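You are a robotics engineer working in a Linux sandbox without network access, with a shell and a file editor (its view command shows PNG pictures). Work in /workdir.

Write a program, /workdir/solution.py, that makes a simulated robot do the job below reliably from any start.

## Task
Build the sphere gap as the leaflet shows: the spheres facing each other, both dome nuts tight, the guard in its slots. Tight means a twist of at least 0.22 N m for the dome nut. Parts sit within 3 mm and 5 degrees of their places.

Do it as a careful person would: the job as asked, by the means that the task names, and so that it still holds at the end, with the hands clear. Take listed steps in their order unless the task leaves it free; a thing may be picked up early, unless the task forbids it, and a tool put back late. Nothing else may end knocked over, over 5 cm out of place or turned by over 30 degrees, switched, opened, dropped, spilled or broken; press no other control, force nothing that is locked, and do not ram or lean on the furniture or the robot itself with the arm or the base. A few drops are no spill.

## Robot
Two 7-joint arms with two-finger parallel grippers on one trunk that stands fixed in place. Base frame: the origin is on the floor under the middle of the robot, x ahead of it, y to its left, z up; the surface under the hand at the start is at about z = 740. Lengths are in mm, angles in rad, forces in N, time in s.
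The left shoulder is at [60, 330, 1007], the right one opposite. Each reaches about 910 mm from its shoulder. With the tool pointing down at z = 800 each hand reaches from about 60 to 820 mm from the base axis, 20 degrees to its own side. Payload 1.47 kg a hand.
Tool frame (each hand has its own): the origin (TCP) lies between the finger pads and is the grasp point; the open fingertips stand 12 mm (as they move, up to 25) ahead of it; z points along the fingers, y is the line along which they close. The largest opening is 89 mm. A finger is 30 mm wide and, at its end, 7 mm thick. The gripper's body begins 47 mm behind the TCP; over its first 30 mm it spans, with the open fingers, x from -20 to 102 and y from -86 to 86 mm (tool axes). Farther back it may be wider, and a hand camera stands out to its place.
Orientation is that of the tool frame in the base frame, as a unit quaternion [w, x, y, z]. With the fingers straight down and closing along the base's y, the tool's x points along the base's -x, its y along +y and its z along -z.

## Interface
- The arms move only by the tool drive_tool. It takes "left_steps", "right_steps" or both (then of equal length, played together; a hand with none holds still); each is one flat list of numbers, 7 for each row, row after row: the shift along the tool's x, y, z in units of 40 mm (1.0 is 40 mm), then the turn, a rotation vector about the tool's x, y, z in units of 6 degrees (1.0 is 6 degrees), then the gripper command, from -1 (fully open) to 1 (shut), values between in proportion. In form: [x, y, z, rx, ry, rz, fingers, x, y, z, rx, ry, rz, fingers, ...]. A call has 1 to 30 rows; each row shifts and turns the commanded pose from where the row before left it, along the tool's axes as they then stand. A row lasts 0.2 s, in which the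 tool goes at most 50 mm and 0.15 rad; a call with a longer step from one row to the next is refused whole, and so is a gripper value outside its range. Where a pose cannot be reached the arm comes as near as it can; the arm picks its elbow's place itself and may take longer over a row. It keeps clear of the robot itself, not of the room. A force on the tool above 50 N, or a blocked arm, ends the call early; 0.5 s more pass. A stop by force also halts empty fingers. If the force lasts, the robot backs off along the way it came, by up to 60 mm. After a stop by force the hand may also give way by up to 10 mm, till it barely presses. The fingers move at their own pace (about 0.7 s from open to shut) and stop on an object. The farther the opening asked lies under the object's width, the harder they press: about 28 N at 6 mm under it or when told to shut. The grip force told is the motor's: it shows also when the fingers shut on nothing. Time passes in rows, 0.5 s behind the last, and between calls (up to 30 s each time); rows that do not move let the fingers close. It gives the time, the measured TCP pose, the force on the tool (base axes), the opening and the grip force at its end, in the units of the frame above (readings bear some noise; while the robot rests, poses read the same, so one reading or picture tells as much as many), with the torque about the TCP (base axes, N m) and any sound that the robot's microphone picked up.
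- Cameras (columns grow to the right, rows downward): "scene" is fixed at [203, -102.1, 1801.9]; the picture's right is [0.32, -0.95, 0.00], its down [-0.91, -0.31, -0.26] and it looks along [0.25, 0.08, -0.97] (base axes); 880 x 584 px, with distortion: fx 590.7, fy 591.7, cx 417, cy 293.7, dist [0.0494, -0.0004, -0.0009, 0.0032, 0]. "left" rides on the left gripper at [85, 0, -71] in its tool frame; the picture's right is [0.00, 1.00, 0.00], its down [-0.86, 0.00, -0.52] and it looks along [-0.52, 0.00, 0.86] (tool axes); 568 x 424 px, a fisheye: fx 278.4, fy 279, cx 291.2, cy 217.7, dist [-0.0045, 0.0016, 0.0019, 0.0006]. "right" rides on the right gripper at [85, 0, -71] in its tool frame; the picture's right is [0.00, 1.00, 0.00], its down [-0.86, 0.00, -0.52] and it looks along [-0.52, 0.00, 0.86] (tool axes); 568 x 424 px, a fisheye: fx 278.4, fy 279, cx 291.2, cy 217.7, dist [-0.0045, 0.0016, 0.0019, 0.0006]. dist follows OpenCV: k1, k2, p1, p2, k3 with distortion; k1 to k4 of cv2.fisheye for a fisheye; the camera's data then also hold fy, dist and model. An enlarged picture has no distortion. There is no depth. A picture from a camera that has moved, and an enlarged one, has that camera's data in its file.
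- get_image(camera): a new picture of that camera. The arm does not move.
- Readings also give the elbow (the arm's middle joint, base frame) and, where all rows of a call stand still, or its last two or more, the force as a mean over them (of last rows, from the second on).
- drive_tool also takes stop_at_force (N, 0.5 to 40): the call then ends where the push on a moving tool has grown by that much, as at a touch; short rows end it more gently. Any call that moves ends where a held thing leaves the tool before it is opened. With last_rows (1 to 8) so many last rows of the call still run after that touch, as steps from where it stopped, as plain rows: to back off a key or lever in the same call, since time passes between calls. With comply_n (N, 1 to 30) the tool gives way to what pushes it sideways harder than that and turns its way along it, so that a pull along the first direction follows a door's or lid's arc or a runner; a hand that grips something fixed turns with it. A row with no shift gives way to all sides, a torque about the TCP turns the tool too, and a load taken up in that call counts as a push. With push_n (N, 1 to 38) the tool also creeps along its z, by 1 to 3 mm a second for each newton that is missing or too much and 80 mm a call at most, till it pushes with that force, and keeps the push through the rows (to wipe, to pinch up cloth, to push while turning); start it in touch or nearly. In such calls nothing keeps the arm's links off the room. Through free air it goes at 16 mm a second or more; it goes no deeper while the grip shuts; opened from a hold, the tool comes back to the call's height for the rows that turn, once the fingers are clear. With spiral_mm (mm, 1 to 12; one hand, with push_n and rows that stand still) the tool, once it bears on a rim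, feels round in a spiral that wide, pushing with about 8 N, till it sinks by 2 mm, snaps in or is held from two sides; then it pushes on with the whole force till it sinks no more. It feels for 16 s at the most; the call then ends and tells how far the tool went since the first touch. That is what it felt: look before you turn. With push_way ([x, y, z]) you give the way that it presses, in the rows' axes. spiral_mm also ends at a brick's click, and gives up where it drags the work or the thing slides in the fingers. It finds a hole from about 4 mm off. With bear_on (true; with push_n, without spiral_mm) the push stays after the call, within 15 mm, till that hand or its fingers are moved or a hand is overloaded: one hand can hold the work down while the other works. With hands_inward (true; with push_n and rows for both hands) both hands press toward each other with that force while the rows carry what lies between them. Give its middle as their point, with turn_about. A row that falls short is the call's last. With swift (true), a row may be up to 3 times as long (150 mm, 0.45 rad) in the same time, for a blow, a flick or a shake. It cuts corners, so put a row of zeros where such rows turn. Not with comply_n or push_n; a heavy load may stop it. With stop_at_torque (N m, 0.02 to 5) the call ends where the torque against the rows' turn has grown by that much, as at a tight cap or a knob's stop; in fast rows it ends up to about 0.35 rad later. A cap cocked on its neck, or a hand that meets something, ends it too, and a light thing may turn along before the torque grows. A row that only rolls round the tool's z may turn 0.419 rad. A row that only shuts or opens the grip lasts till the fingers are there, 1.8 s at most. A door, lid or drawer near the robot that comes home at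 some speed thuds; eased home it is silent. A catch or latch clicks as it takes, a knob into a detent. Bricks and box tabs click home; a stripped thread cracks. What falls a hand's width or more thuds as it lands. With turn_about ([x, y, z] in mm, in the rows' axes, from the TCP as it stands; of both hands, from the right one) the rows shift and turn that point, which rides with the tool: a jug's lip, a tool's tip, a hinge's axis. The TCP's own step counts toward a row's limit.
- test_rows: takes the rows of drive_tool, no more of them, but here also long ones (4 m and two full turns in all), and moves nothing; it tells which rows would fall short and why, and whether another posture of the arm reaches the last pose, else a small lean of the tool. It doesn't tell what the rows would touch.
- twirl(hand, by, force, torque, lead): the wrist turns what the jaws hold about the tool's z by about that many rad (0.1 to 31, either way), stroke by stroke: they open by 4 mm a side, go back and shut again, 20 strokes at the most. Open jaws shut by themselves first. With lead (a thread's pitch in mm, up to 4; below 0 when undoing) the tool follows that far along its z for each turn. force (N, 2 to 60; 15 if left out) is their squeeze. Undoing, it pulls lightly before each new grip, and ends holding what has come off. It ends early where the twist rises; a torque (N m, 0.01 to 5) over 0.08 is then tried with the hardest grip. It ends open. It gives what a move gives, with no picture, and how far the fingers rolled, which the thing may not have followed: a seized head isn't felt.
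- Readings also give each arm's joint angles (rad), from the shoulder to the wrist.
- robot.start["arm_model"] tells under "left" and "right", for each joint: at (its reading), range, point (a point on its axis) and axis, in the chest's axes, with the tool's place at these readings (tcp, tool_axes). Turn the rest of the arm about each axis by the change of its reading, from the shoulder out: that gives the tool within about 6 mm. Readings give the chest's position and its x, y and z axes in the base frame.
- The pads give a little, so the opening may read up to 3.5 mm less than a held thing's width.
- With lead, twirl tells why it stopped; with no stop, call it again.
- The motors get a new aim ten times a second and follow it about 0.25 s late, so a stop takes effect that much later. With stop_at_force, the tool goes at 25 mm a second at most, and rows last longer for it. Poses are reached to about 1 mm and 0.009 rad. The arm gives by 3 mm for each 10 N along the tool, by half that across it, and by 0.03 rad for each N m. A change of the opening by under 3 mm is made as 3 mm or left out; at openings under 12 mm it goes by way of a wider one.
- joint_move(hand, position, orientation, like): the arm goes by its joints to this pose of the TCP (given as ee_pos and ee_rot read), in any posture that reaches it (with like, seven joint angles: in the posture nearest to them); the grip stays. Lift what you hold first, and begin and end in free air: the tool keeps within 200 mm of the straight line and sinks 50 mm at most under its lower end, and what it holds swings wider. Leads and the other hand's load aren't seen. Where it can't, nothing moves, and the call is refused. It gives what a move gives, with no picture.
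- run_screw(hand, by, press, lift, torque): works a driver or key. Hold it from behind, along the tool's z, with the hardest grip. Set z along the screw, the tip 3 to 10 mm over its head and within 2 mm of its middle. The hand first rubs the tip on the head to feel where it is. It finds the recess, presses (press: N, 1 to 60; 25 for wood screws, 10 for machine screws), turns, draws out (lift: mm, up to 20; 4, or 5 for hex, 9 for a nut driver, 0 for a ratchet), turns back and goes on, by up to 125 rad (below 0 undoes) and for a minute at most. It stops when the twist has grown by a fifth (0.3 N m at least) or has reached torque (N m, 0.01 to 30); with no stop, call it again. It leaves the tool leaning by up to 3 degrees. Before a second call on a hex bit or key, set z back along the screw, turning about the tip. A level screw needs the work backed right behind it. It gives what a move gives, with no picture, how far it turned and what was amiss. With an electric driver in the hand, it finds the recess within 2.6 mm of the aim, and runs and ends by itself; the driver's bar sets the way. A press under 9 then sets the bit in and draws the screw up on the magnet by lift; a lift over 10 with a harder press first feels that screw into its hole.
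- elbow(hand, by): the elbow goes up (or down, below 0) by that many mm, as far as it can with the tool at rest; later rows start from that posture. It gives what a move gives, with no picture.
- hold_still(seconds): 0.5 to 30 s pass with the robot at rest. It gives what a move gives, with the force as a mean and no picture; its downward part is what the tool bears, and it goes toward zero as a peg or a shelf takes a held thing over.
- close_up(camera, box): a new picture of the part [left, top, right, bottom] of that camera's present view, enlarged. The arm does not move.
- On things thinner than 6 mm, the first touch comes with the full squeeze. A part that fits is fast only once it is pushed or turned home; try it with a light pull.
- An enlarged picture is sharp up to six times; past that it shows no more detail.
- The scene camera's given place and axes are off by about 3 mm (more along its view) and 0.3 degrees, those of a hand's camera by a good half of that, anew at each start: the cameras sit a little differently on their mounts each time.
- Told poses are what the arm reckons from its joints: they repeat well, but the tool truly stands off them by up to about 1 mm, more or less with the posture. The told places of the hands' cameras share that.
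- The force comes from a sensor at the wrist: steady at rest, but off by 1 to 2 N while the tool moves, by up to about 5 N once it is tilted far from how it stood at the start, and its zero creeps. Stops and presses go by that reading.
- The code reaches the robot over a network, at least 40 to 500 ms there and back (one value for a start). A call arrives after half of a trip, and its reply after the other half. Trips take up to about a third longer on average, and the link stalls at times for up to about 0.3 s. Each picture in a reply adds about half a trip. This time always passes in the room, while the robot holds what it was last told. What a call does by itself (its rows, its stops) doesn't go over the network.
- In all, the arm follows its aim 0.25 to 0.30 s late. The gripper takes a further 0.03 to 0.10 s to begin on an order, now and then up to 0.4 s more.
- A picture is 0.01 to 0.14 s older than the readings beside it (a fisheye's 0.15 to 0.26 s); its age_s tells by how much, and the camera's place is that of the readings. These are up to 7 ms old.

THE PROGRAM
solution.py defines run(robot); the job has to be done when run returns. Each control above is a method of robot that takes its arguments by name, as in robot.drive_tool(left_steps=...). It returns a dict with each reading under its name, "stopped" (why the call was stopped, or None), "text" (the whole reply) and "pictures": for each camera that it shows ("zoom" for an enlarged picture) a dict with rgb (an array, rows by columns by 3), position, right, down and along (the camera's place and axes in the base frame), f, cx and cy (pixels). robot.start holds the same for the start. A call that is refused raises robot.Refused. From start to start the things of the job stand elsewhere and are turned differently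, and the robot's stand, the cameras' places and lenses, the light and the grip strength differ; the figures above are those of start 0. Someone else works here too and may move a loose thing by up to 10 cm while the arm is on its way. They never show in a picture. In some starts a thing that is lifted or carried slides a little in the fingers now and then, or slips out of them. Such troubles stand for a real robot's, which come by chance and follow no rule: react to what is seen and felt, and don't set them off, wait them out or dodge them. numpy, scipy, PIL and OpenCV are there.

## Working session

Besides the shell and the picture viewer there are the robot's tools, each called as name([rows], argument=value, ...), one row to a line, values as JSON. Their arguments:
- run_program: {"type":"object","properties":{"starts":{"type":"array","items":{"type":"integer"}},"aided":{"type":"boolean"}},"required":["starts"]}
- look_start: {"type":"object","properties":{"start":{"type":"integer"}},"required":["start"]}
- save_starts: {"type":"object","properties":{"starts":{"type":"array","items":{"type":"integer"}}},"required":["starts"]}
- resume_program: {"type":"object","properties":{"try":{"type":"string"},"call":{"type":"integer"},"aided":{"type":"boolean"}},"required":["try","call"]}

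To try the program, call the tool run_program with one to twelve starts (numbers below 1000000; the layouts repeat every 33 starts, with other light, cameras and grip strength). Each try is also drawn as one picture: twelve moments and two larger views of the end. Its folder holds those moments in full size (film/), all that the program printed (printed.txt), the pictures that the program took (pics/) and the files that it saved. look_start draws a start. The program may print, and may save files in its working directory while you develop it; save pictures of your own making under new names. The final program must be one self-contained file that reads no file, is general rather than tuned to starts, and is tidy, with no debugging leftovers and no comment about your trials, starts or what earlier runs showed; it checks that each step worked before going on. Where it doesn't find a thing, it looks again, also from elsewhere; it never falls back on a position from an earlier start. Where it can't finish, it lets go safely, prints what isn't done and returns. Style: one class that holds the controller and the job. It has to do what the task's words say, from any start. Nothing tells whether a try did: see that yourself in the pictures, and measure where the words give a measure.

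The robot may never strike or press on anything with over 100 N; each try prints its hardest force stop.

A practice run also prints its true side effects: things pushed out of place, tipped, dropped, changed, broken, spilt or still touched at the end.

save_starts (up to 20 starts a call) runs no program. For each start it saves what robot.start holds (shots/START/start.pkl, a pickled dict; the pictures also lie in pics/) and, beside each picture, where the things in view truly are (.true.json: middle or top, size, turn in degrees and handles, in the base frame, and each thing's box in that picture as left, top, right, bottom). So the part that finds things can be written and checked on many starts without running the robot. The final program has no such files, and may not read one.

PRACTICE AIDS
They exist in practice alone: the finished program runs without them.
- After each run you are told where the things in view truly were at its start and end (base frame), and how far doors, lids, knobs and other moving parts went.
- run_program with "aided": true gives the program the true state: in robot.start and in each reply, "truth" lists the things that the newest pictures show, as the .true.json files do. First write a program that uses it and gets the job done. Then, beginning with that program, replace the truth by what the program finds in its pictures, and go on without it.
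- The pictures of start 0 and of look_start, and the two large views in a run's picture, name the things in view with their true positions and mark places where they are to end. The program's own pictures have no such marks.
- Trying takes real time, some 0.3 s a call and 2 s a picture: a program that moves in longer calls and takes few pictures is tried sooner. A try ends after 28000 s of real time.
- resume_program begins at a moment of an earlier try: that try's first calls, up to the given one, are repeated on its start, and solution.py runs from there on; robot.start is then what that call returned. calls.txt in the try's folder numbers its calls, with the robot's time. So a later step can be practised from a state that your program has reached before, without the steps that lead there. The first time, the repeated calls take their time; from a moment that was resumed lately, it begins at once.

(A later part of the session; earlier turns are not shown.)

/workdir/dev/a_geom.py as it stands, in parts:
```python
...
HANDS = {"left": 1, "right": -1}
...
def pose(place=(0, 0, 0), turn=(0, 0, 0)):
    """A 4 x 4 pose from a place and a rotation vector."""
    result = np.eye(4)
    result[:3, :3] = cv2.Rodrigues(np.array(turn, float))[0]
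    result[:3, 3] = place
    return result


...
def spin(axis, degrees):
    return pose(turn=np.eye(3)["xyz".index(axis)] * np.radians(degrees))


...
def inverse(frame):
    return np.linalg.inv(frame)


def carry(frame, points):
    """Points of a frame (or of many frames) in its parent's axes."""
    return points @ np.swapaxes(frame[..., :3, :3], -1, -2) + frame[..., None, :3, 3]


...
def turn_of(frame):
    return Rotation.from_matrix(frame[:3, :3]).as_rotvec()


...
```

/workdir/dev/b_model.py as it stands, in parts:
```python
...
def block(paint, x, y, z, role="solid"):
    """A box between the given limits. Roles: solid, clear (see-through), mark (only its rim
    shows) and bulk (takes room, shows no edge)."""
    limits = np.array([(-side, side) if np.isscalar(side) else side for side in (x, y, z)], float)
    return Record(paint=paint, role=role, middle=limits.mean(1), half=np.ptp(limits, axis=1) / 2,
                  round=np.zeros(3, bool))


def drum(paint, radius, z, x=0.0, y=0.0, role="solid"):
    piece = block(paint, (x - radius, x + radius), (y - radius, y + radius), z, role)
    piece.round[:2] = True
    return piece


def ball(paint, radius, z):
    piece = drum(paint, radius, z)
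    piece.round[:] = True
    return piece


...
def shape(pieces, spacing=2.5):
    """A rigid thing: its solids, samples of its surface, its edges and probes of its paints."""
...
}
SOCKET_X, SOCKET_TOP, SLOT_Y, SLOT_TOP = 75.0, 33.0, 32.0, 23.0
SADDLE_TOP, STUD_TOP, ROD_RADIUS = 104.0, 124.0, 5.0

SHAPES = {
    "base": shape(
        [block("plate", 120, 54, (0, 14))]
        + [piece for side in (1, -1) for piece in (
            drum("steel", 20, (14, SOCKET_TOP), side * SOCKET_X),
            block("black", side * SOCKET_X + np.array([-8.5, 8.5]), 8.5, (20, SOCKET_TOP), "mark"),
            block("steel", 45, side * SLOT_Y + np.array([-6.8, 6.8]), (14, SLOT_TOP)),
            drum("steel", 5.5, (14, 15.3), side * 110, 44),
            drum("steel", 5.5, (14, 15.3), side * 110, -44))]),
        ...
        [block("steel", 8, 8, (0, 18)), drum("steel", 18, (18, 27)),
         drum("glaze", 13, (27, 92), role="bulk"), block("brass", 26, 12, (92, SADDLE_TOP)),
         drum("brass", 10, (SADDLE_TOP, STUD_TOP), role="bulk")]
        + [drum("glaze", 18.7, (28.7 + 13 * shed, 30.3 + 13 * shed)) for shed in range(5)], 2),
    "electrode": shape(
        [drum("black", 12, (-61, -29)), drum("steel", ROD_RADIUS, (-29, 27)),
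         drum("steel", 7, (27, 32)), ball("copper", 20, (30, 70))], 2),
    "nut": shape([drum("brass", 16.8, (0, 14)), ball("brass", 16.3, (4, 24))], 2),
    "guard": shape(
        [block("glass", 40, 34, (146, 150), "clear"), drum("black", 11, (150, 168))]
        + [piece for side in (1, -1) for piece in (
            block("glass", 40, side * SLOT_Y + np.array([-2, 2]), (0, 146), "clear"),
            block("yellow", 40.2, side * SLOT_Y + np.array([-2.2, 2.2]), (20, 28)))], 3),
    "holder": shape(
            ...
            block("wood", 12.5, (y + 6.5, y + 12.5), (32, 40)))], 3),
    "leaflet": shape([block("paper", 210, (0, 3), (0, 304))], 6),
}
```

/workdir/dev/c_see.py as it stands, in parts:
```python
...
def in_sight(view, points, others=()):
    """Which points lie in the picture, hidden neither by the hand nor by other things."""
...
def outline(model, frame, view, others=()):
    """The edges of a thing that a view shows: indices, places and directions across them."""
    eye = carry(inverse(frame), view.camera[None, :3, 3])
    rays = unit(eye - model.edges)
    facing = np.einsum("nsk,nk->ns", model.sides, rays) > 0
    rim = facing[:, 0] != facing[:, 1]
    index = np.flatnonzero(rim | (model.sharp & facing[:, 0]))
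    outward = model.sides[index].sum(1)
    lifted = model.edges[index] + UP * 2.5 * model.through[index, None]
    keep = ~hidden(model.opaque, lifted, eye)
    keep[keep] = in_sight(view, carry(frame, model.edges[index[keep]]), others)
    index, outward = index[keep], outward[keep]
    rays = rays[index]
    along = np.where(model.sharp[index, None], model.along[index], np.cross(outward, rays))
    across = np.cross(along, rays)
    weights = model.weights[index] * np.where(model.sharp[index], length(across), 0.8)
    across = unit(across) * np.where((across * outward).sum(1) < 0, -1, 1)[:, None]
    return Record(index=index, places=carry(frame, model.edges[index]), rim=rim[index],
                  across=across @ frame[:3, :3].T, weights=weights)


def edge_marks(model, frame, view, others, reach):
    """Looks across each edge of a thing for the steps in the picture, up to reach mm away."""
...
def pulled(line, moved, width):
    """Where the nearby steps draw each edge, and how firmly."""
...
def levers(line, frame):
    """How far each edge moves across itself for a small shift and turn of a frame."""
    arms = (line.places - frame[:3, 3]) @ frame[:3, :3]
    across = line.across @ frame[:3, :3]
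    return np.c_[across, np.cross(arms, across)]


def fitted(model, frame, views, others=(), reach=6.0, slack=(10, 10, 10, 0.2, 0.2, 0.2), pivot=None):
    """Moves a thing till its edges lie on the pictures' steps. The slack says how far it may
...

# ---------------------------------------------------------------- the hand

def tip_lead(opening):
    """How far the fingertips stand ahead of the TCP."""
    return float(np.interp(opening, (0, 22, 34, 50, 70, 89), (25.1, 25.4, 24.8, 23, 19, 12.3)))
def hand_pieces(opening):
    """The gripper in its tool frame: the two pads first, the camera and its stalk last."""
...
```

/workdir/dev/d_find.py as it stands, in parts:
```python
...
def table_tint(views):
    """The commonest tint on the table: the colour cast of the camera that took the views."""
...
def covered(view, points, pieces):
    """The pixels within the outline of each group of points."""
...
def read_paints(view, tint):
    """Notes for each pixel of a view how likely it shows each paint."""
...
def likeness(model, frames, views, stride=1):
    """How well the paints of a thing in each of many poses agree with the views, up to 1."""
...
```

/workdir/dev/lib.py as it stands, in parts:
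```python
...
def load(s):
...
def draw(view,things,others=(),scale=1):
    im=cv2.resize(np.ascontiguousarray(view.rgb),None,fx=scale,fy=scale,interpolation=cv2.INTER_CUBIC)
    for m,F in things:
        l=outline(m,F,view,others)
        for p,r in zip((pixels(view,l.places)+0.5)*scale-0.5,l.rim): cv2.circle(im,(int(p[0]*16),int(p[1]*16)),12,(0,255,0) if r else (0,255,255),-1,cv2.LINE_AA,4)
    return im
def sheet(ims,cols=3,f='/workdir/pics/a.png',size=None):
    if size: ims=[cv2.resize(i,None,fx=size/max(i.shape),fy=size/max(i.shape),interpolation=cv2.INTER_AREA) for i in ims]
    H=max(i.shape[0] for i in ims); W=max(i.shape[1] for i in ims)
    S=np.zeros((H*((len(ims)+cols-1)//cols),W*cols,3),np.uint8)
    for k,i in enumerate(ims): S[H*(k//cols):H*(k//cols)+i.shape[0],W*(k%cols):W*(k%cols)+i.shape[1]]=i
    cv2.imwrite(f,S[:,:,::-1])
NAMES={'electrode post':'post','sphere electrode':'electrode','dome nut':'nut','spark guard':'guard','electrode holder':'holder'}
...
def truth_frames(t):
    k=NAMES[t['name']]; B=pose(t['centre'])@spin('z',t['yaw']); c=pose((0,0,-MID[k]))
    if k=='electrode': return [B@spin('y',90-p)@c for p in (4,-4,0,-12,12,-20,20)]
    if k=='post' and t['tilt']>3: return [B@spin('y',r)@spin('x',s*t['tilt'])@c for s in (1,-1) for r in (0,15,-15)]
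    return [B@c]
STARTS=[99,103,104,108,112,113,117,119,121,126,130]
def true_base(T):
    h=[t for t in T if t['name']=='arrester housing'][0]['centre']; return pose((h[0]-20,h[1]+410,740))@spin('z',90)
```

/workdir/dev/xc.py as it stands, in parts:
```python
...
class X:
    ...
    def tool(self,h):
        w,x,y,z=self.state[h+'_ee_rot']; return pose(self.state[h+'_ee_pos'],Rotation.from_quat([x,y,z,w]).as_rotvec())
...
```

View /workdir/pics/a.png

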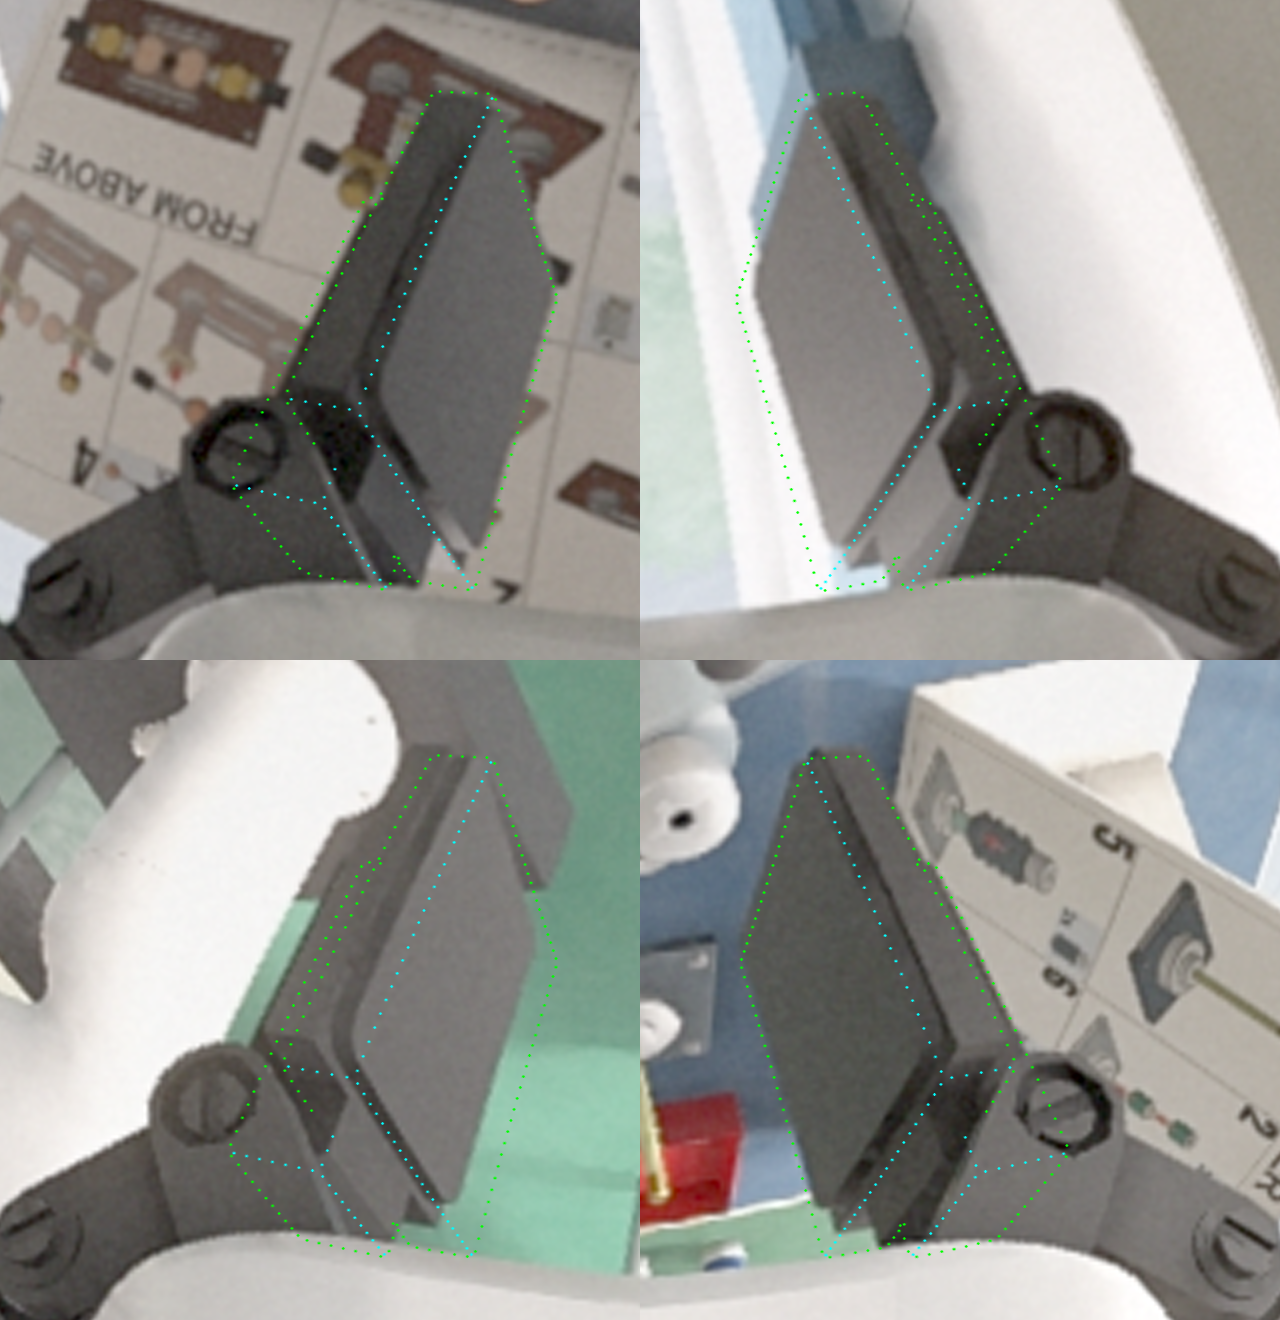

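```bash
cd /workdir/dev && python3 - <<'E'
p='/workdir/dev/b_model.py'; s=open(p).read()
s=s.replace('''    "leaflet": shape([block("paper", 210, (0, 3), (0, 304))], 6),
''','''    "leaflet": shape([block("paper", 210, (0, 3), (0, 304))], 6),
    "open fingers": shape(
        [block("black", x, sorted(side * np.array(y)), z, role) for side in (1, -1) for x, y, z, role in (
            (15.0, (44.5, 46.5), (-25, 11.5), "solid"), (16.0, (46.5, 51.5), (-25, 12.3), "solid"),
            (8.0, (51.5, 59.0), (-25, 3.8), "solid"), (16.5, (44, 60), (-26, -19), "bulk"))], 1.5),
''')
open(p,'w').write(s)
p='/workdir/dev/c_see.py'; s=open(p).read()
s=s.replace('''    keep[keep] = in_sight(view, carry(frame, model.edges[index[keep]]), others)
''','''    if others is None:
        keep &= rim[index]
    else:
        keep[keep] = in_sight(view, carry(frame, model.edges[index[keep]]), others)
''')
open(p,'w').write(s)
E
cat > dims.py <<'E'
from lib import *
ref=pickle.load(open('ref.pkl','rb')); FM='open fingers'
st=pickle.load(open('dimstate.pkl','rb')) if os.path.exists('dimstate.pkl') else {}
off={};n=0
for k,m in SHAPES.items():
    if k not in('leaflet',): off[k]=n; n+=6*len(m.pieces)
ND=n; Hs=np.zeros((ND,ND)); gs=np.zeros(ND); C=[]
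def dimcols(J,k,l,F):
    m=SHAPES[k]; pc=m.piece[l.index]; mid=np.array([p.middle for p in m.pieces])[pc]; half=np.array([p.half for p in m.pieces])[pc]
    u=(m.edges[l.index]-mid)/half; ac=l.across@F[:3,:3]; r=np.arange(len(pc))
    for a in range(3):
        J[r,off[k]+6*pc+2*a]=ac[:,a]*(1-u[:,a])/2; J[r,off[k]+6*pc+2*a+1]=ac[:,a]*(1+u[:,a])/2
vec=lambda T:np.r_[T[:3,3],turn_of(T)]
for s in ref:
    V,T=load(s); keys=sorted({(v.side,tuple(v.tool[:3,3].round(-1))) for v in V})
    for v in V: v.key=keys.index((v.side,tuple(v.tool[:3,3].round(-1))))
    things0=[t for t in ref[s] if t[0]!='leaflet']
    things,cams,errs=st.get(s,([list(t) for t in things0],{h:np.eye(4) for h in HANDS},[np.eye(4) for k in keys]))
    for it,(span,width) in enumerate(([(5,2.5),(4,1.5)] if s not in st else [])+[(3,1.0),(2,0.6),(2,.5)]):
        for v in V: v.hand_true=v.tool@errs[v.key]; v.camera=v.hand_true@inverse(v.tool)@v.told@cams[v.side]
        o1=ND+12; o2=o1+6*len(keys); N=o2+6*len(things); H=np.zeros((N,N)); g=np.zeros(N)
        def prior(o,sig,val): sl=slice(o,o+6); P=np.diag(1/np.array(sig)**2); H[sl,sl]+=P; g[sl]-=P@val
        for j,h in enumerate(HANDS): prior(ND+6*j,[1.2,1.2,2,.002,.002,.002],vec(cams[h]))
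        for j in range(len(keys)): prior(o1+6*j,[.5,.5,.5,.001,.001,.001],vec(errs[j]))
        recs=[Record(shape=SHAPES[t[0]],frame=t[1]) for t in things]
        def add(J,l,width,scale):
            gaps,firm=pulled(l,np.zeros(len(l.index)),width); w=scale*firm*l.weights/(4*(0.25+l.grain**2))
            nz=np.flatnonzero(np.abs(J).sum(0)); J=J[:,nz]; H[np.ix_(nz,nz)]+=J.T@(J*w[:,None]); g[nz]+=J.T@(w*gaps)
        for v in V:
            if v.tag=='wide':
                l=edge_marks(SHAPES[FM],v.hand_true,v,None,span); J=np.zeros((len(l.index),N)); j=list(HANDS).index(v.side); J[:,ND+6*j:ND+6*j+6]=-levers(l,v.camera); dimcols(J,FM,l,v.hand_true); add(J,l,width*.8,.3)
        for i,t in enumerate(things):
            k,F=t; m=SHAPES[k]; o=o2+6*i; F0=things0[i][1]
            if k=='base': prior(o,[.05,.05,.05,1e-4,1e-4,1e-4],vec(inverse(F0)@F))
            elif F0[2,2]>.99 and k!='electrode':
                Z=pose((F[0,3],F[1,3],740 if F0[2,3]<745 else F[2,3]))@spin('z',np.degrees(np.arctan2(F[1,0],F[0,0]))); prior(o,[5,5,.05 if F0[2,3]<745 else 3,1e-4,1e-4,.1],vec(inverse(Z)@F))
            else: prior(o,[5,5,5,.1,.1,.1],np.zeros(6))
            for v in V:
                if v.tag=='wide' and (k!='base' or s not in(0,23)): continue
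                l=edge_marks(m,F,v,[r for r in recs if r is not recs[i]],span)
                if not l or len(l.index)<30: continue
                J=np.zeros((len(l.index),N)); J[:,o:o+6]=levers(l,F); j=list(HANDS).index(v.side); J[:,ND+6*j:ND+6*j+6]=-levers(l,v.camera); J[:,o1+6*v.key:o1+6*v.key+6]=-levers(l,v.hand_true)
                dimcols(J,k,l,F); add(J,l,width,.1 if k in('base','holder') else .3)
        d=np.r_[np.zeros(ND),np.linalg.solve(H[ND:,ND:],g[ND:])]; P=lambda o:pose(d[o:o+3],d[o+3:o+6])
        for j,h in enumerate(HANDS): cams[h]=cams[h]@P(ND+6*j)
        for j in range(len(keys)): errs[j]=errs[j]@P(o1+6*j)
        for i,t in enumerate(things): t[1]=t[1]@P(o2+6*i)
    st[s]=(things,cams,errs)
    K=np.linalg.solve(H[ND:,ND:],H[ND:,:ND]); Hs+=H[:ND,:ND]-H[:ND,ND:]@K; gs+=g[:ND]-K.T@g[ND:]
    C.append([vec(c)*[1,1,1,57.3,57.3,57.3] for c in cams.values()])
pickle.dump(st,open('dimstate.pkl','wb')); C=np.array(C); print('cam mean',C.mean(0),'std',C.std(0)); E=np.array([vec(e) for v in st.values() for e in v[2]]); print('posture',E.mean(0)*[1,1,1,57.3,57.3,57.3],E.std(0)*[1,1,1,57.3,57.3,57.3])
d=np.linalg.solve(Hs+np.eye(ND)*4,gs)
for k in off:
    if k not in sys.argv and 'all' not in sys.argv: continue
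    for i,p in enumerate(SHAPES[k].pieces):
        if p.role=='bulk': continue
        lim=np.c_[p.middle-p.half,p.middle+p.half].ravel()+d[off[k]+6*i:off[k]+6*i+6]
        print(k[:5],p.paint,'x %.1f±%.1f y %.1f±%.1f z %.1f..%.1f'%(lim[:2].mean(),np.ptp(lim[:2])/2,lim[2:4].mean(),np.ptp(lim[2:4])/2,lim[4],lim[5]))
E
time python3 dims.py 'open fingers' base post electrode nut guard
```

```text
cam mean [[ 0.11 -0.27 -0.53 -0.01  0.05 -0.04]
 [ 0.12  1.7  -1.46  0.1  -0.04 -0.05]] std [[0.8  0.68 1.73 0.13 0.07 0.14]
 [0.77 1.52 1.55 0.11 0.1  0.09]]
posture [-0.03  0.01 -0.1   0.    0.   -0.  ] [0.41 0.46 0.32 0.05 0.04 0.05]
base plate x -0.1±119.8 y 0.1±54.2 z 0.2..13.8
base steel x 74.8±20.0 y 0.1±20.1 z 14.0..33.3
base black x 74.9±8.2 y 0.0±8.2 z 20.0..32.8
base steel x -0.1±45.2 y 32.1±6.8 z 14.0..23.0
base steel x 109.3±5.5 y 44.1±5.5 z 14.0..15.3
base steel x 109.4±5.4 y -43.9±5.6 z 14.0..15.3
base steel x -75.2±20.0 y 0.1±20.1 z 14.0..33.3
base black x -75.2±8.3 y 0.0±8.2 z 20.0..32.9
base steel x -0.2±45.1 y -31.8±6.8 z 14.0..23.0
base steel x -109.5±5.5 y 44.1±5.5 z 14.0..15.3
base steel x -109.5±5.5 y -43.9±5.6 z 14.0..15.3
post steel x 0.0±8.1 y -0.0±8.0 z 0.5..18.0
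post steel x -0.0±17.9 y 0.0±17.9 z 18.3..27.1
post brass x 0.0±25.9 y 0.0±11.9 z 92.6..104.3
post glaze x 0.0±18.8 y -0.0±18.8 z 29.1..30.2
post glaze x -0.0±18.8 y 0.0±18.8 z 42.2..43.4
post glaze x 0.0±18.8 y -0.0±18.8 z 55.2..56.4
post glaze x -0.0±18.8 y 0.0±18.8 z 68.2..69.4
post glaze x 0.0±18.7 y -0.0±18.8 z 81.2..82.4
elect black x -0.2±11.7 y 0.0±11.8 z -60.8..-28.9
elect steel x 0.0±5.0 y 0.0±4.7 z -29.0..27.0
elect steel x 0.1±7.2 y -0.1±7.0 z 27.0..32.0
elect copper x 0.1±20.0 y 0.0±19.7 z 30.2..69.6
nut brass x -0.0±16.6 y -0.0±16.6 z 0.7..13.0
nut brass x 0.0±16.0 y 0.0±16.0 z 3.6..23.7
guard glass x -0.0±39.9 y 0.0±33.8 z 145.1..148.0
guard black x 0.0±10.9 y -0.1±10.9 z 150.0..167.6
guard glass x -0.0±39.9 y 32.0±1.9 z 0.1..145.7
guard yellow x 0.0±40.2 y 32.0±2.3 z 20.5..27.9
guard glass x -0.0±39.9 y -32.0±1.9 z 0.0..145.7
guard yellow x 0.0±40.2 y -32.0±2.3 z 20.7..27.9
open  black x 0.0±14.9 y 45.5±1.0 z -25.0..11.6
open  black x -0.0±16.0 y 48.9±2.5 z -25.0..12.5
open  black x -0.0±8.0 y 55.0±3.5 z -25.0..4.1
open  black x 0.0±15.0 y -45.5±1.0 z -25.0..11.6
open  black x -0.0±16.0 y -48.8±2.5 z -25.0..12.5
open  black x -0.0±8.0 y -55.0±3.5 z -25.0..4.1
real	0m53.392s
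user	1m37.839s
sys	0m0.542s
```

```bash
cd /workdir/dev && cat > t4.py <<'E'
from lib import *
st=pickle.load(open('dimstate.pkl','rb')); ims=[]
for s in st:
    print(s,[np.r_[c[:3,3],np.degrees(turn_of(c))].round(2).tolist() for c in st[s][1].values()])
for s in (99,104,113,119):
    V,T=load(s); W=[v for v in V if v.tag=='wide']
    for v in (W[2],W[5]):
        v.camera=v.told@st[s][1][v.side]; v.rgb=np.clip(255*(v.rgb/255.)**0.55,0,255).astype(np.uint8)
        im=draw(v,[(SHAPES['open fingers'],v.tool)],None,scale=3)[3*240:3*350]; ims.append(np.hstack([im[:,3*130:3*220],im[:,3*360:3*450]]))
sheet(ims,2)
E
python3 t4.py
```

```text
0 [[-0.19, -0.03, -0.05, -0.04, 0.12, -0.25], [-0.62, -1.23, 0.88, -0.09, 0.06, -0.06]]
23 [[0.74, 0.55, 0.88, -0.04, 0.04, 0.18], [1.82, 0.3, 0.57, -0.07, 0.1, -0.07]]
99 [[0.48, -0.37, -0.35, -0.09, 0.04, -0.01], [0.11, 1.02, 0.46, 0.32, 0.07, 0.01]]
103 [[-0.96, -0.11, -1.24, 0.14, 0.05, 0.1], [0.01, 1.87, -4.35, 0.09, 0.11, -0.13]]
104 [[-0.92, 0.17, -0.69, -0.21, 0.04, -0.01], [0.85, 3.35, -0.95, 0.09, -0.03, -0.12]]
108 [[0.23, 0.4, 0.44, -0.14, 0.18, -0.21], [-0.27, 0.73, -0.75, 0.26, -0.17, 0.04]]
112 [[-0.05, 0.36, -1.94, 0.32, -0.08, -0.29], [0.84, 1.36, -1.5, 0.07, -0.15, -0.1]]
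113 [[0.37, -0.67, -2.69, 0.06, 0.11, -0.08], [-0.45, 2.31, -4.02, 0.19, -0.13, -0.07]]
117 [[-0.39, -0.76, -0.15, -0.12, -0.02, 0.13], [0.29, 4.73, -1.4, 0.04, -0.1, 0.04]]
119 [[-0.13, 0.17, -3.11, -0.05, 0.08, -0.03], [-1.28, 2.93, -1.56, 0.07, 0.03, -0.2]]
121 [[2.24, -0.43, 0.34, 0.01, 0.03, -0.03], [-0.15, 0.98, -1.29, 0.15, -0.12, 0.13]]
126 [[-0.48, -2.16, -2.07, -0.05, -0.02, 0.05], [-0.41, 3.17, -2.48, 0.06, -0.11, 0.02]]
130 [[0.53, -0.59, 3.77, 0.08, 0.11, -0.13], [0.81, 0.56, -2.53, 0.09, -0.03, -0.16]]
```

View /workdir/pics/a.png

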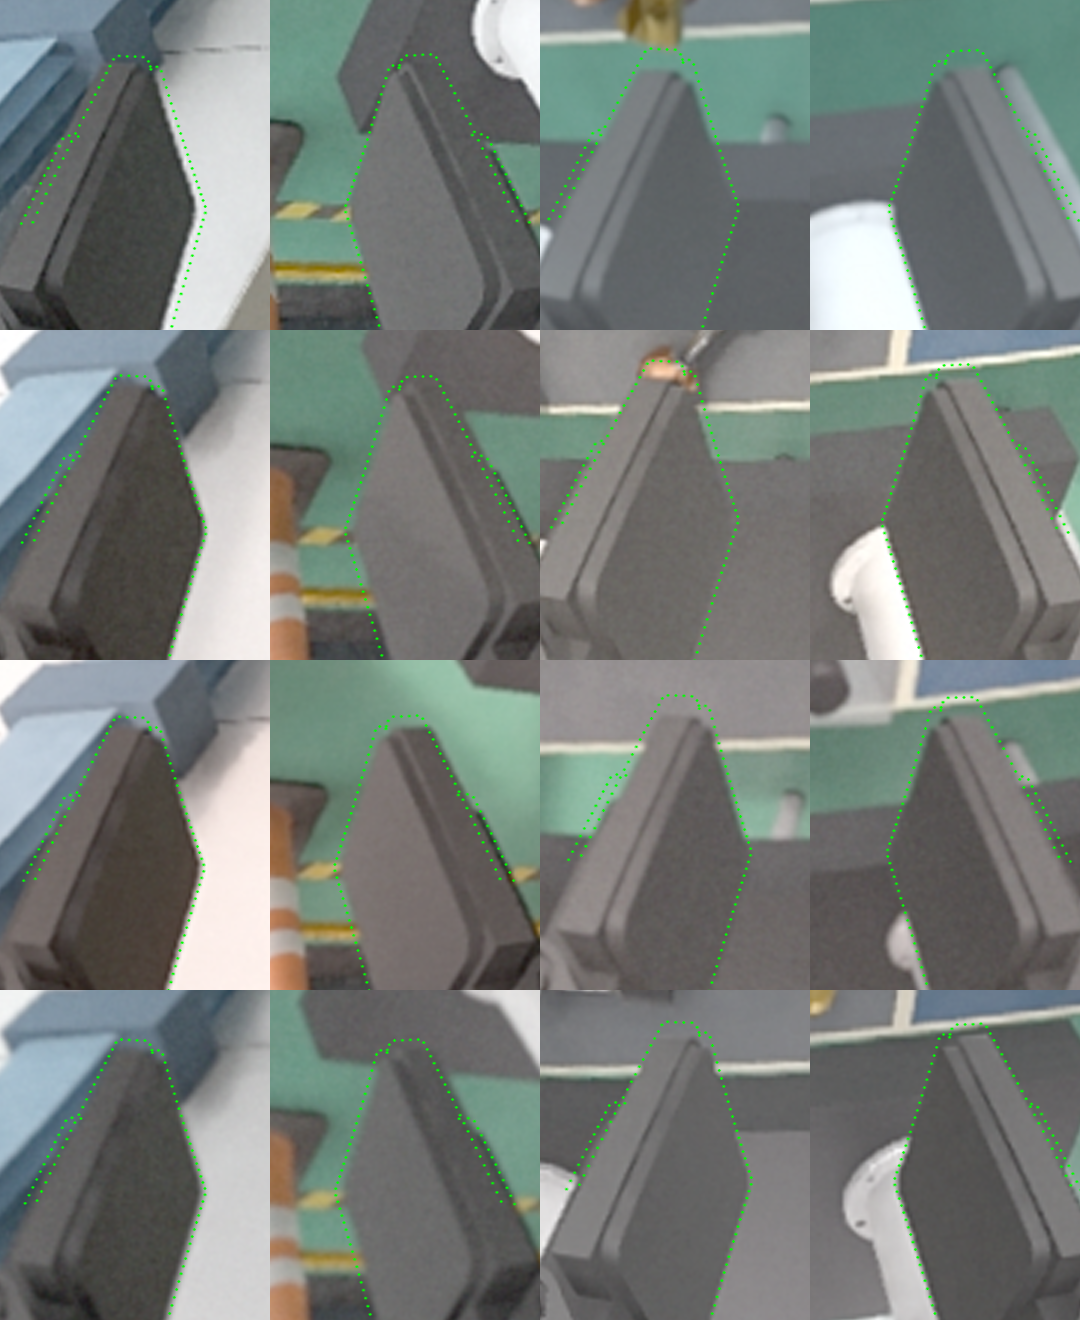

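```bash
cd /workdir/dev && cat > t5.py <<'E'
from lib import *
ref=pickle.load(open('ref.pkl','rb')); D=[]
for s in ref:
    V,T=load(s)
    for h in HANDS: D.append(([v for v in V if v.side==h and v.tag=='wide'],[v for v in V if v.side==h and v.tag=='base'],ref[s][0][1],s,h))
def model(p): return shape([block("black", x, sorted(side * np.array(y)), z, role) for side in (1, -1) for x, y, z, role in (
            (p[0], (p[1], 46.5), (-25, p[2]), "solid"), (p[3], (46.5, p[4]), (-25, p[5]), "solid"), (16.5, (44, 54), (-26, -16), "bulk"))], 1.5)
p=np.array([14.5,44.5,11,14.5,51,11.5]); cams=[np.eye(4) for d in D]; vec=lambda T:np.r_[T[:3,3],turn_of(T)]; bases=[d[2] for d in D]
for it,width in enumerate((2,1.5,1.2,1,.8,.7,.6,.5,.5,.4,.4)):
    m=model(p); Hs=np.zeros((6,6)); gs=np.zeros(6); mets=[]
    for i,(W,Z,B0,s,h) in enumerate(D):
        H=np.zeros((18,18)); g=np.zeros(18); P=np.diag(1/np.array([1.5,1.5,2,.002,.002,.002,2,2,.3,.0005,.0005,.002])**2); H[6:,6:]=P; g[6:]=-P@np.r_[vec(cams[i]),vec(inverse(B0)@bases[i])]
        for v in W+Z:
            v.camera=v.told@cams[i]; fing=v.tag=='wide'
            l=edge_marks(m,v.tool,v,None,3*width) if fing else edge_marks(SHAPES['base'],bases[i],v,(),4*width)
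            gaps,firm=pulled(l,np.zeros(len(l.index)),width); w=firm*l.weights/(4*(0.25+l.grain**2))*(.3 if fing else .05)
            J=np.zeros((len(w),18)); J[:,6:12]=-levers(l,v.camera)
            if fing:
                mets.append(firm.mean()); e=m.edges[l.index]; ac=l.across@v.tool[:3,:3]; pad=m.piece[l.index]%3==0
                J[:,0]=pad*ac[:,0]*e[:,0]/p[0]; J[:,3]=~pad*ac[:,0]*e[:,0]/p[3]; J[:,1]=pad*(abs(e[:,1])<45.5)*ac[:,1]*np.sign(e[:,1]); J[:,4]=~pad*(abs(e[:,1])>49)*ac[:,1]*np.sign(e[:,1])
                J[:,2]=pad*(e[:,2]>p[2]-.1)*ac[:,2]; J[:,5]=~pad*(e[:,2]>p[5]-.1)*ac[:,2]
            else: J[:,12:]=levers(l,bases[i])
            H+=J.T@(J*w[:,None]); g+=J.T@(w*gaps)
        d=np.linalg.solve(H[6:,6:],g[6:]); cams[i]=cams[i]@pose(d[:3],d[3:6]); bases[i]=bases[i]@pose(d[6:9],d[9:])
        K=np.linalg.solve(H[6:,6:],H[6:,:6]); Hs+=H[:6,:6]-H[:6,6:]@K; gs+=g[:6]-K.T@g[6:]
    p=p+np.linalg.solve(Hs+np.eye(6),gs); print(p,np.mean(mets).round(2))
C=np.array([vec(c)*[1,1,1,57.3,57.3,57.3] for c in cams]); print(C[0::2].mean(0),C[0::2].std(0)); print(C[1::2].mean(0),C[1::2].std(0))
E=np.array([(b[:3,3]-d[2][:3,3]) for b,d in zip(bases,D)]); print('base err',E[0::2].mean(0),E[0::2].std(0),E[1::2].mean(0),E[1::2].std(0))
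ims=[]
for W,Z,B,s,h in D:
    if s in (99,104,119):
        v=W[1 if h=='left' else 2]; v.rgb=np.clip(255*(v.rgb/255.)**0.55,0,255).astype(np.uint8)
        im=draw(v,[(m,v.tool)],None,scale=3)[3*240:3*340]; ims.append(np.hstack([im[:,3*130:3*220],im[:,3*360:3*450]]))
sheet(ims,2)
E
python3 t5.py
```

```text
[14.52 44.2  10.73 14.21 50.95 11.88] 0.77
[14.24 44.15 10.65 13.85 51.19 12.21] 0.74
[14.09 44.17 10.6  13.63 51.65 12.35] 0.72
[14.1  44.21 10.63 13.6  52.36 12.36] 0.7
[14.25 44.28 10.74 13.56 52.95 12.41] 0.68
[14.43 44.35 10.87 13.5  53.23 12.49] 0.68
[14.55 44.41 10.98 13.46 53.34 12.55] 0.66
[14.65 44.45 11.09 13.44 53.36 12.6 ] 0.63
[14.71 44.48 11.15 13.42 53.37 12.64] 0.63
[14.77 44.51 11.25 13.37 53.4  12.76] 0.6
[14.82 44.53 11.33 13.18 53.54 13.02] 0.6
[ 0.23 -0.32  0.61  0.    0.02 -0.01] [0.89 1.   1.84 0.08 0.04 0.05]
[ 0.11  1.01  0.01  0.04 -0.03 -0.03] [0.84 1.2  1.66 0.07 0.08 0.05]
base err [-0.63 -0.13 -0.01] [0.78 0.57 0.05] [ 0.01 -0.3   0.01] [1.05 0.67 0.05]
```

View /workdir/pics/a.png

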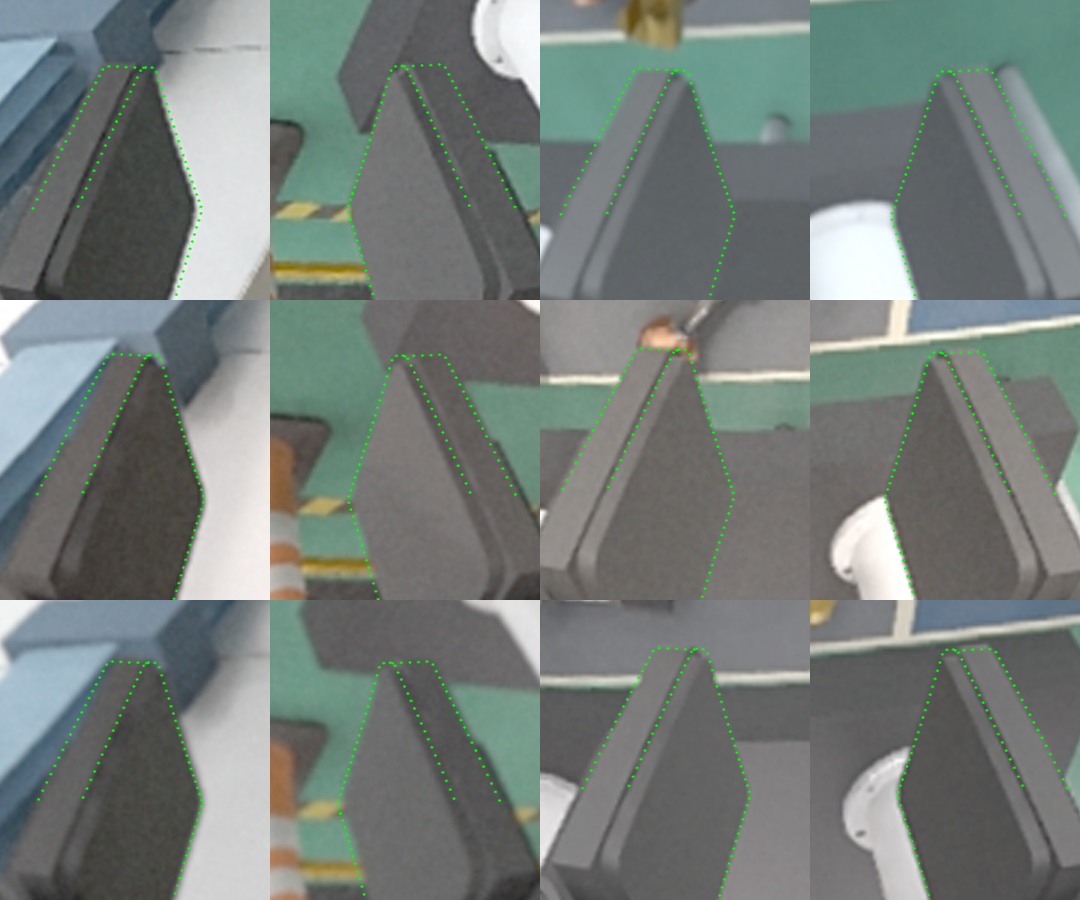

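```bash
cd /workdir/dev && python3 - <<'E'
p='/workdir/dev/b_model.py'; s=open(p).read()
a=s.index('    "open fingers"')
s=s[:a]+'''    "open fingers": shape(
        [piece for side in (1, -1) for piece in (
            block("black", 14.6, side * 48.5 + np.array([-4.0, 4.0]), (-25, 11.1)),
            block("black", 15, side * 48.5 + np.array([-4.5, 4.5]), (-26, -16), "bulk"))], 1.5),
}
'''
s=s.replace('(-8.5, 8.5)','(-8.25, 8.25)').replace('np.array([-8.5, 8.5]), 8.5,','np.array([-8.25, 8.25]), 8.25,').replace('side * 110,','side * 109.5,').replace('75.0, 33.0, 32.0, 23.0','75.0, 33.2, 32.0, 23.0')
s=s.replace('(92, SADDLE_TOP)','(92.6, 104.3)').replace('(27, 92), role','(27, 92.6), role').replace('drum("glaze", 18.7, (28.7 + 13 * shed, 30.3 + 13 * shed))','drum("glaze", 18.8, (29.2 + 13 * shed, 30.4 + 13 * shed))').replace('(SADDLE_TOP, STUD_TOP)','(104.3, 124)')
s=s.replace('drum("black", 12, (-61, -29)), drum("steel", ROD_RADIUS, (-29, 27))','drum("black", 11.8, (-60.8, -29)), drum("steel", 4.8, (-29, 27))').replace('ball("copper", 20, (30, 70))','ball("copper", 19.85, (30.1, 69.8))')
s=s.replace('drum("brass", 16.8, (0, 14)), ball("brass", 16.3, (4, 24))','drum("brass", 16.7, (0.4, 13)), ball("brass", 16, (3.6, 23.8))')
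s=s.replace('(146, 150), "clear"), drum("black", 11, (150, 168))','(144.5, 148), "clear"), drum("black", 11, (148, 167.7))').replace('(0, 146), "clear"','(0, 144.5), "clear"').replace('(20, 28))','(20.4, 28))')
s=s.replace('SADDLE_TOP, STUD_TOP, ROD_RADIUS = 104.0, 124.0, 5.0\n','')
open(p,'w').write(s)
p='/workdir/dev/c_see.py'; s=open(p).read()
s=s.replace('''

# ---------------------------------------------------------------- the hand
''','''

def camera_mount(base, wide_views, base_views):
    """How a hand's camera sits off its told place, from its own fingers nearby and the base afar."""
    stiff = np.diag(1 / np.array([1.5, 1.5, 2, 0.002, 0.002, 0.002, 5, 5, 0.3, 5e-4, 5e-4, 0.03]) ** 2)
    total = np.zeros(12)
    for width in np.geomspace(2.5, 0.5, 8):
        mount, frame = pose(total[:3], total[3:6]), base @ pose(total[6:9], total[9:])
        matrix, drive = stiff.copy(), -stiff @ total
        for views, kind, trust in ((wide_views, "open fingers", 0.3), (base_views, "base", 0.05)):
            for view in views:
                view.camera, fixed = view.told @ mount, kind == "base"
                line = edge_marks(SHAPES[kind], frame if fixed else view.tool, view,
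                                  () if fixed else None, 3.5 * width)
                if line:
                    gaps, firm = pulled(line, np.zeros(len(line.index)), width)
                    weights = trust * firm * line.weights / (4 * (0.25 + line.grain ** 2))
                    gain = np.c_[-levers(line, view.camera), fixed * levers(line, frame)]
                    matrix += gain.T @ (gain * weights[:, None])
                    drive += gain.T @ (weights * gaps)
        total += np.linalg.solve(matrix, drive)
    return pose(total[:3], total[3:6]), base @ pose(total[6:9], total[9:])


# ---------------------------------------------------------------- the hand
''')
open(p,'w').write(s)
E
cat >> lib.py <<'E'
def prepared(s):
    """wide views, calibrated and painted"""
    V,T=load(s); W=[v for v in V if v.tag=='wide']; B=true_base(T); out={}
    for h in HANDS:
        mine=[v for v in W if v.side==h]; C,Bh=camera_mount(B,mine,[v for v in V if v.side==h and v.tag=='base']); out[h]=(C,Bh)
        tint=table_tint(mine)
        for v in V:
            if v.side==h: v.camera=v.told@C
        for v in mine:
            read_paints(v,tint); v.open[covered(v,carry(v.tool,HM.skin),HM.parts)]=0
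    return V,W,T,out
HM=shape(hand_pieces(89)[:-5],6)
E
cat > t6.py <<'E'
from lib import *
ref={}; C=[]; E=[]
for s in [0,23]+STARTS:
    V,W,T,cal=prepared(s); things=[('base',true_base(T))]
    C.append([np.r_[c[:3,3],np.degrees(turn_of(c))] for c,b in cal.values()]); E.append([b[:2,3]-things[0][1][:2,3] for c,b in cal.values()]); o=f'{s} '
    for t in T:
        if t['name']=='leaflet' and t['centre'][1]>things[0][1][1,3]-300: things.append(('leaflet',pose((t['centre'][0],t['centre'][1],740))@spin('z',t['yaw'])@pose((0,-96.5,0))@spin('x',-30)))
        if t['name'] not in NAMES: continue
        k=NAMES[t['name']]; Z=[v for v in V if v.tag==t['name']] or W
        r=max((fitted(SHAPES[k],F,Z,reach=4,slack=(1,1,1,.1,.1,.1)) for F in truth_frames(t)),key=lambda r:r[1]); things.append((k,r[0]))
    ref[s]=things
    for k,F in things: o+='%s %.2f/%.2f '%(k[:2],likeness(SHAPES[k],F[None],W)[0],fitted(SHAPES[k],F,W,reach=4,slack=(2,2,2,.02,.02,.02))[1])
    print(o)
pickle.dump(ref,open('ref.pkl','wb')); print(np.mean(C,0),np.std(C,0),np.mean(E,0),np.std(E,0))
E
python3 t6.py
```

```text
0 ba 0.32/0.57 po 0.22/0.53 el 0.37/0.55 po 0.36/0.48 el 0.38/0.58 gu 0.37/0.48 nu 0.51/0.60 nu 0.51/0.61 ho 0.61/0.49 le 0.42/0.56 
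23 ba 0.37/0.62 po 0.25/0.50 el 0.40/0.52 po 0.28/0.53 el 0.35/0.54 gu 0.40/0.48 nu 0.35/0.53 nu 0.45/0.58 ho 0.62/0.48 le 0.23/0.62 
99 ba 0.30/0.60 po 0.19/0.52 el 0.34/0.56 po 0.36/0.49 el 0.38/0.57 gu 0.39/0.48 nu 0.52/0.62 nu 0.51/0.60 ho 0.55/0.49 le 0.35/0.64 
103 ba 0.34/0.58 po 0.28/0.52 el 0.37/0.50 po 0.31/0.49 el 0.33/0.53 gu 0.36/0.46 nu 0.50/0.57 nu 0.49/0.53 ho 0.54/0.46 le 0.22/0.49 
104 ba 0.18/0.61 po 0.28/0.49 el 0.33/0.60 po 0.28/0.48 el 0.34/0.55 gu 0.33/0.49 nu 0.50/0.61 nu 0.53/0.62 ho 0.48/0.46 le 0.33/0.60 
108 ba 0.30/0.59 po 0.24/0.47 el 0.25/0.43 po -0.04/0.25 el 0.30/0.52 gu 0.39/0.50 nu 0.47/0.60 nu 0.43/0.61 ho 0.49/0.43 le 0.38/0.57 
112 ba 0.28/0.56 po 0.27/0.46 el 0.27/0.55 po 0.31/0.47 el 0.35/0.52 gu 0.39/0.49 nu 0.34/0.56 nu 0.49/0.64 ho 0.59/0.47 le 0.44/0.65 
113 ba 0.11/0.59 po 0.19/0.49 el 0.29/0.58 po 0.23/0.48 el 0.33/0.57 gu 0.35/0.45 nu 0.39/0.53 nu 0.53/0.59 ho 0.47/0.47 le 0.28/0.63 
117 ba 0.30/0.55 po 0.30/0.43 el 0.33/0.44 po -0.05/0.24 el 0.20/0.50 gu 0.36/0.36 nu 0.48/0.56 nu 0.40/0.51 ho 0.38/0.40 le 0.35/0.57 
119 ba 0.32/0.56 po 0.32/0.43 el 0.41/0.49 po 0.31/0.46 el 0.39/0.50 gu 0.41/0.46 nu 0.49/0.59 nu 0.47/0.61 ho 0.59/0.44 le 0.33/0.58 
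121 ba 0.29/0.65 po 0.29/0.50 el 0.39/0.59 po 0.28/0.53 el 0.28/0.59 gu 0.36/0.54 nu 0.51/0.64 nu 0.51/0.65 ho 0.53/0.52 le 0.42/0.68 
126 ba 0.33/0.61 po 0.27/0.50 el 0.29/0.54 po 0.32/0.47 el 0.20/0.54 gu 0.37/0.50 nu 0.51/0.59 nu 0.38/0.59 ho 0.49/0.48 le 0.41/0.66 
130 ba 0.34/0.60 po -0.05/0.18 el 0.37/0.54 po 0.26/0.53 el 0.32/0.52 gu 0.35/0.44 nu 0.47/0.51 nu 0.46/0.63 ho 0.52/0.46 le 0.37/0.66 
[[ 0.25 -0.22  0.62  0.03  0.03  0.01]
 [ 0.15  0.97 -0.24 -0.   -0.04 -0.02]] [[0.93 1.02 1.9  0.11 0.05 0.03]
 [0.85 1.22 1.67 0.09 0.08 0.03]] [[-0.55 -0.21]
 [ 0.04 -0.28]] [[0.99 0.58]
 [1.14 0.73]]
```

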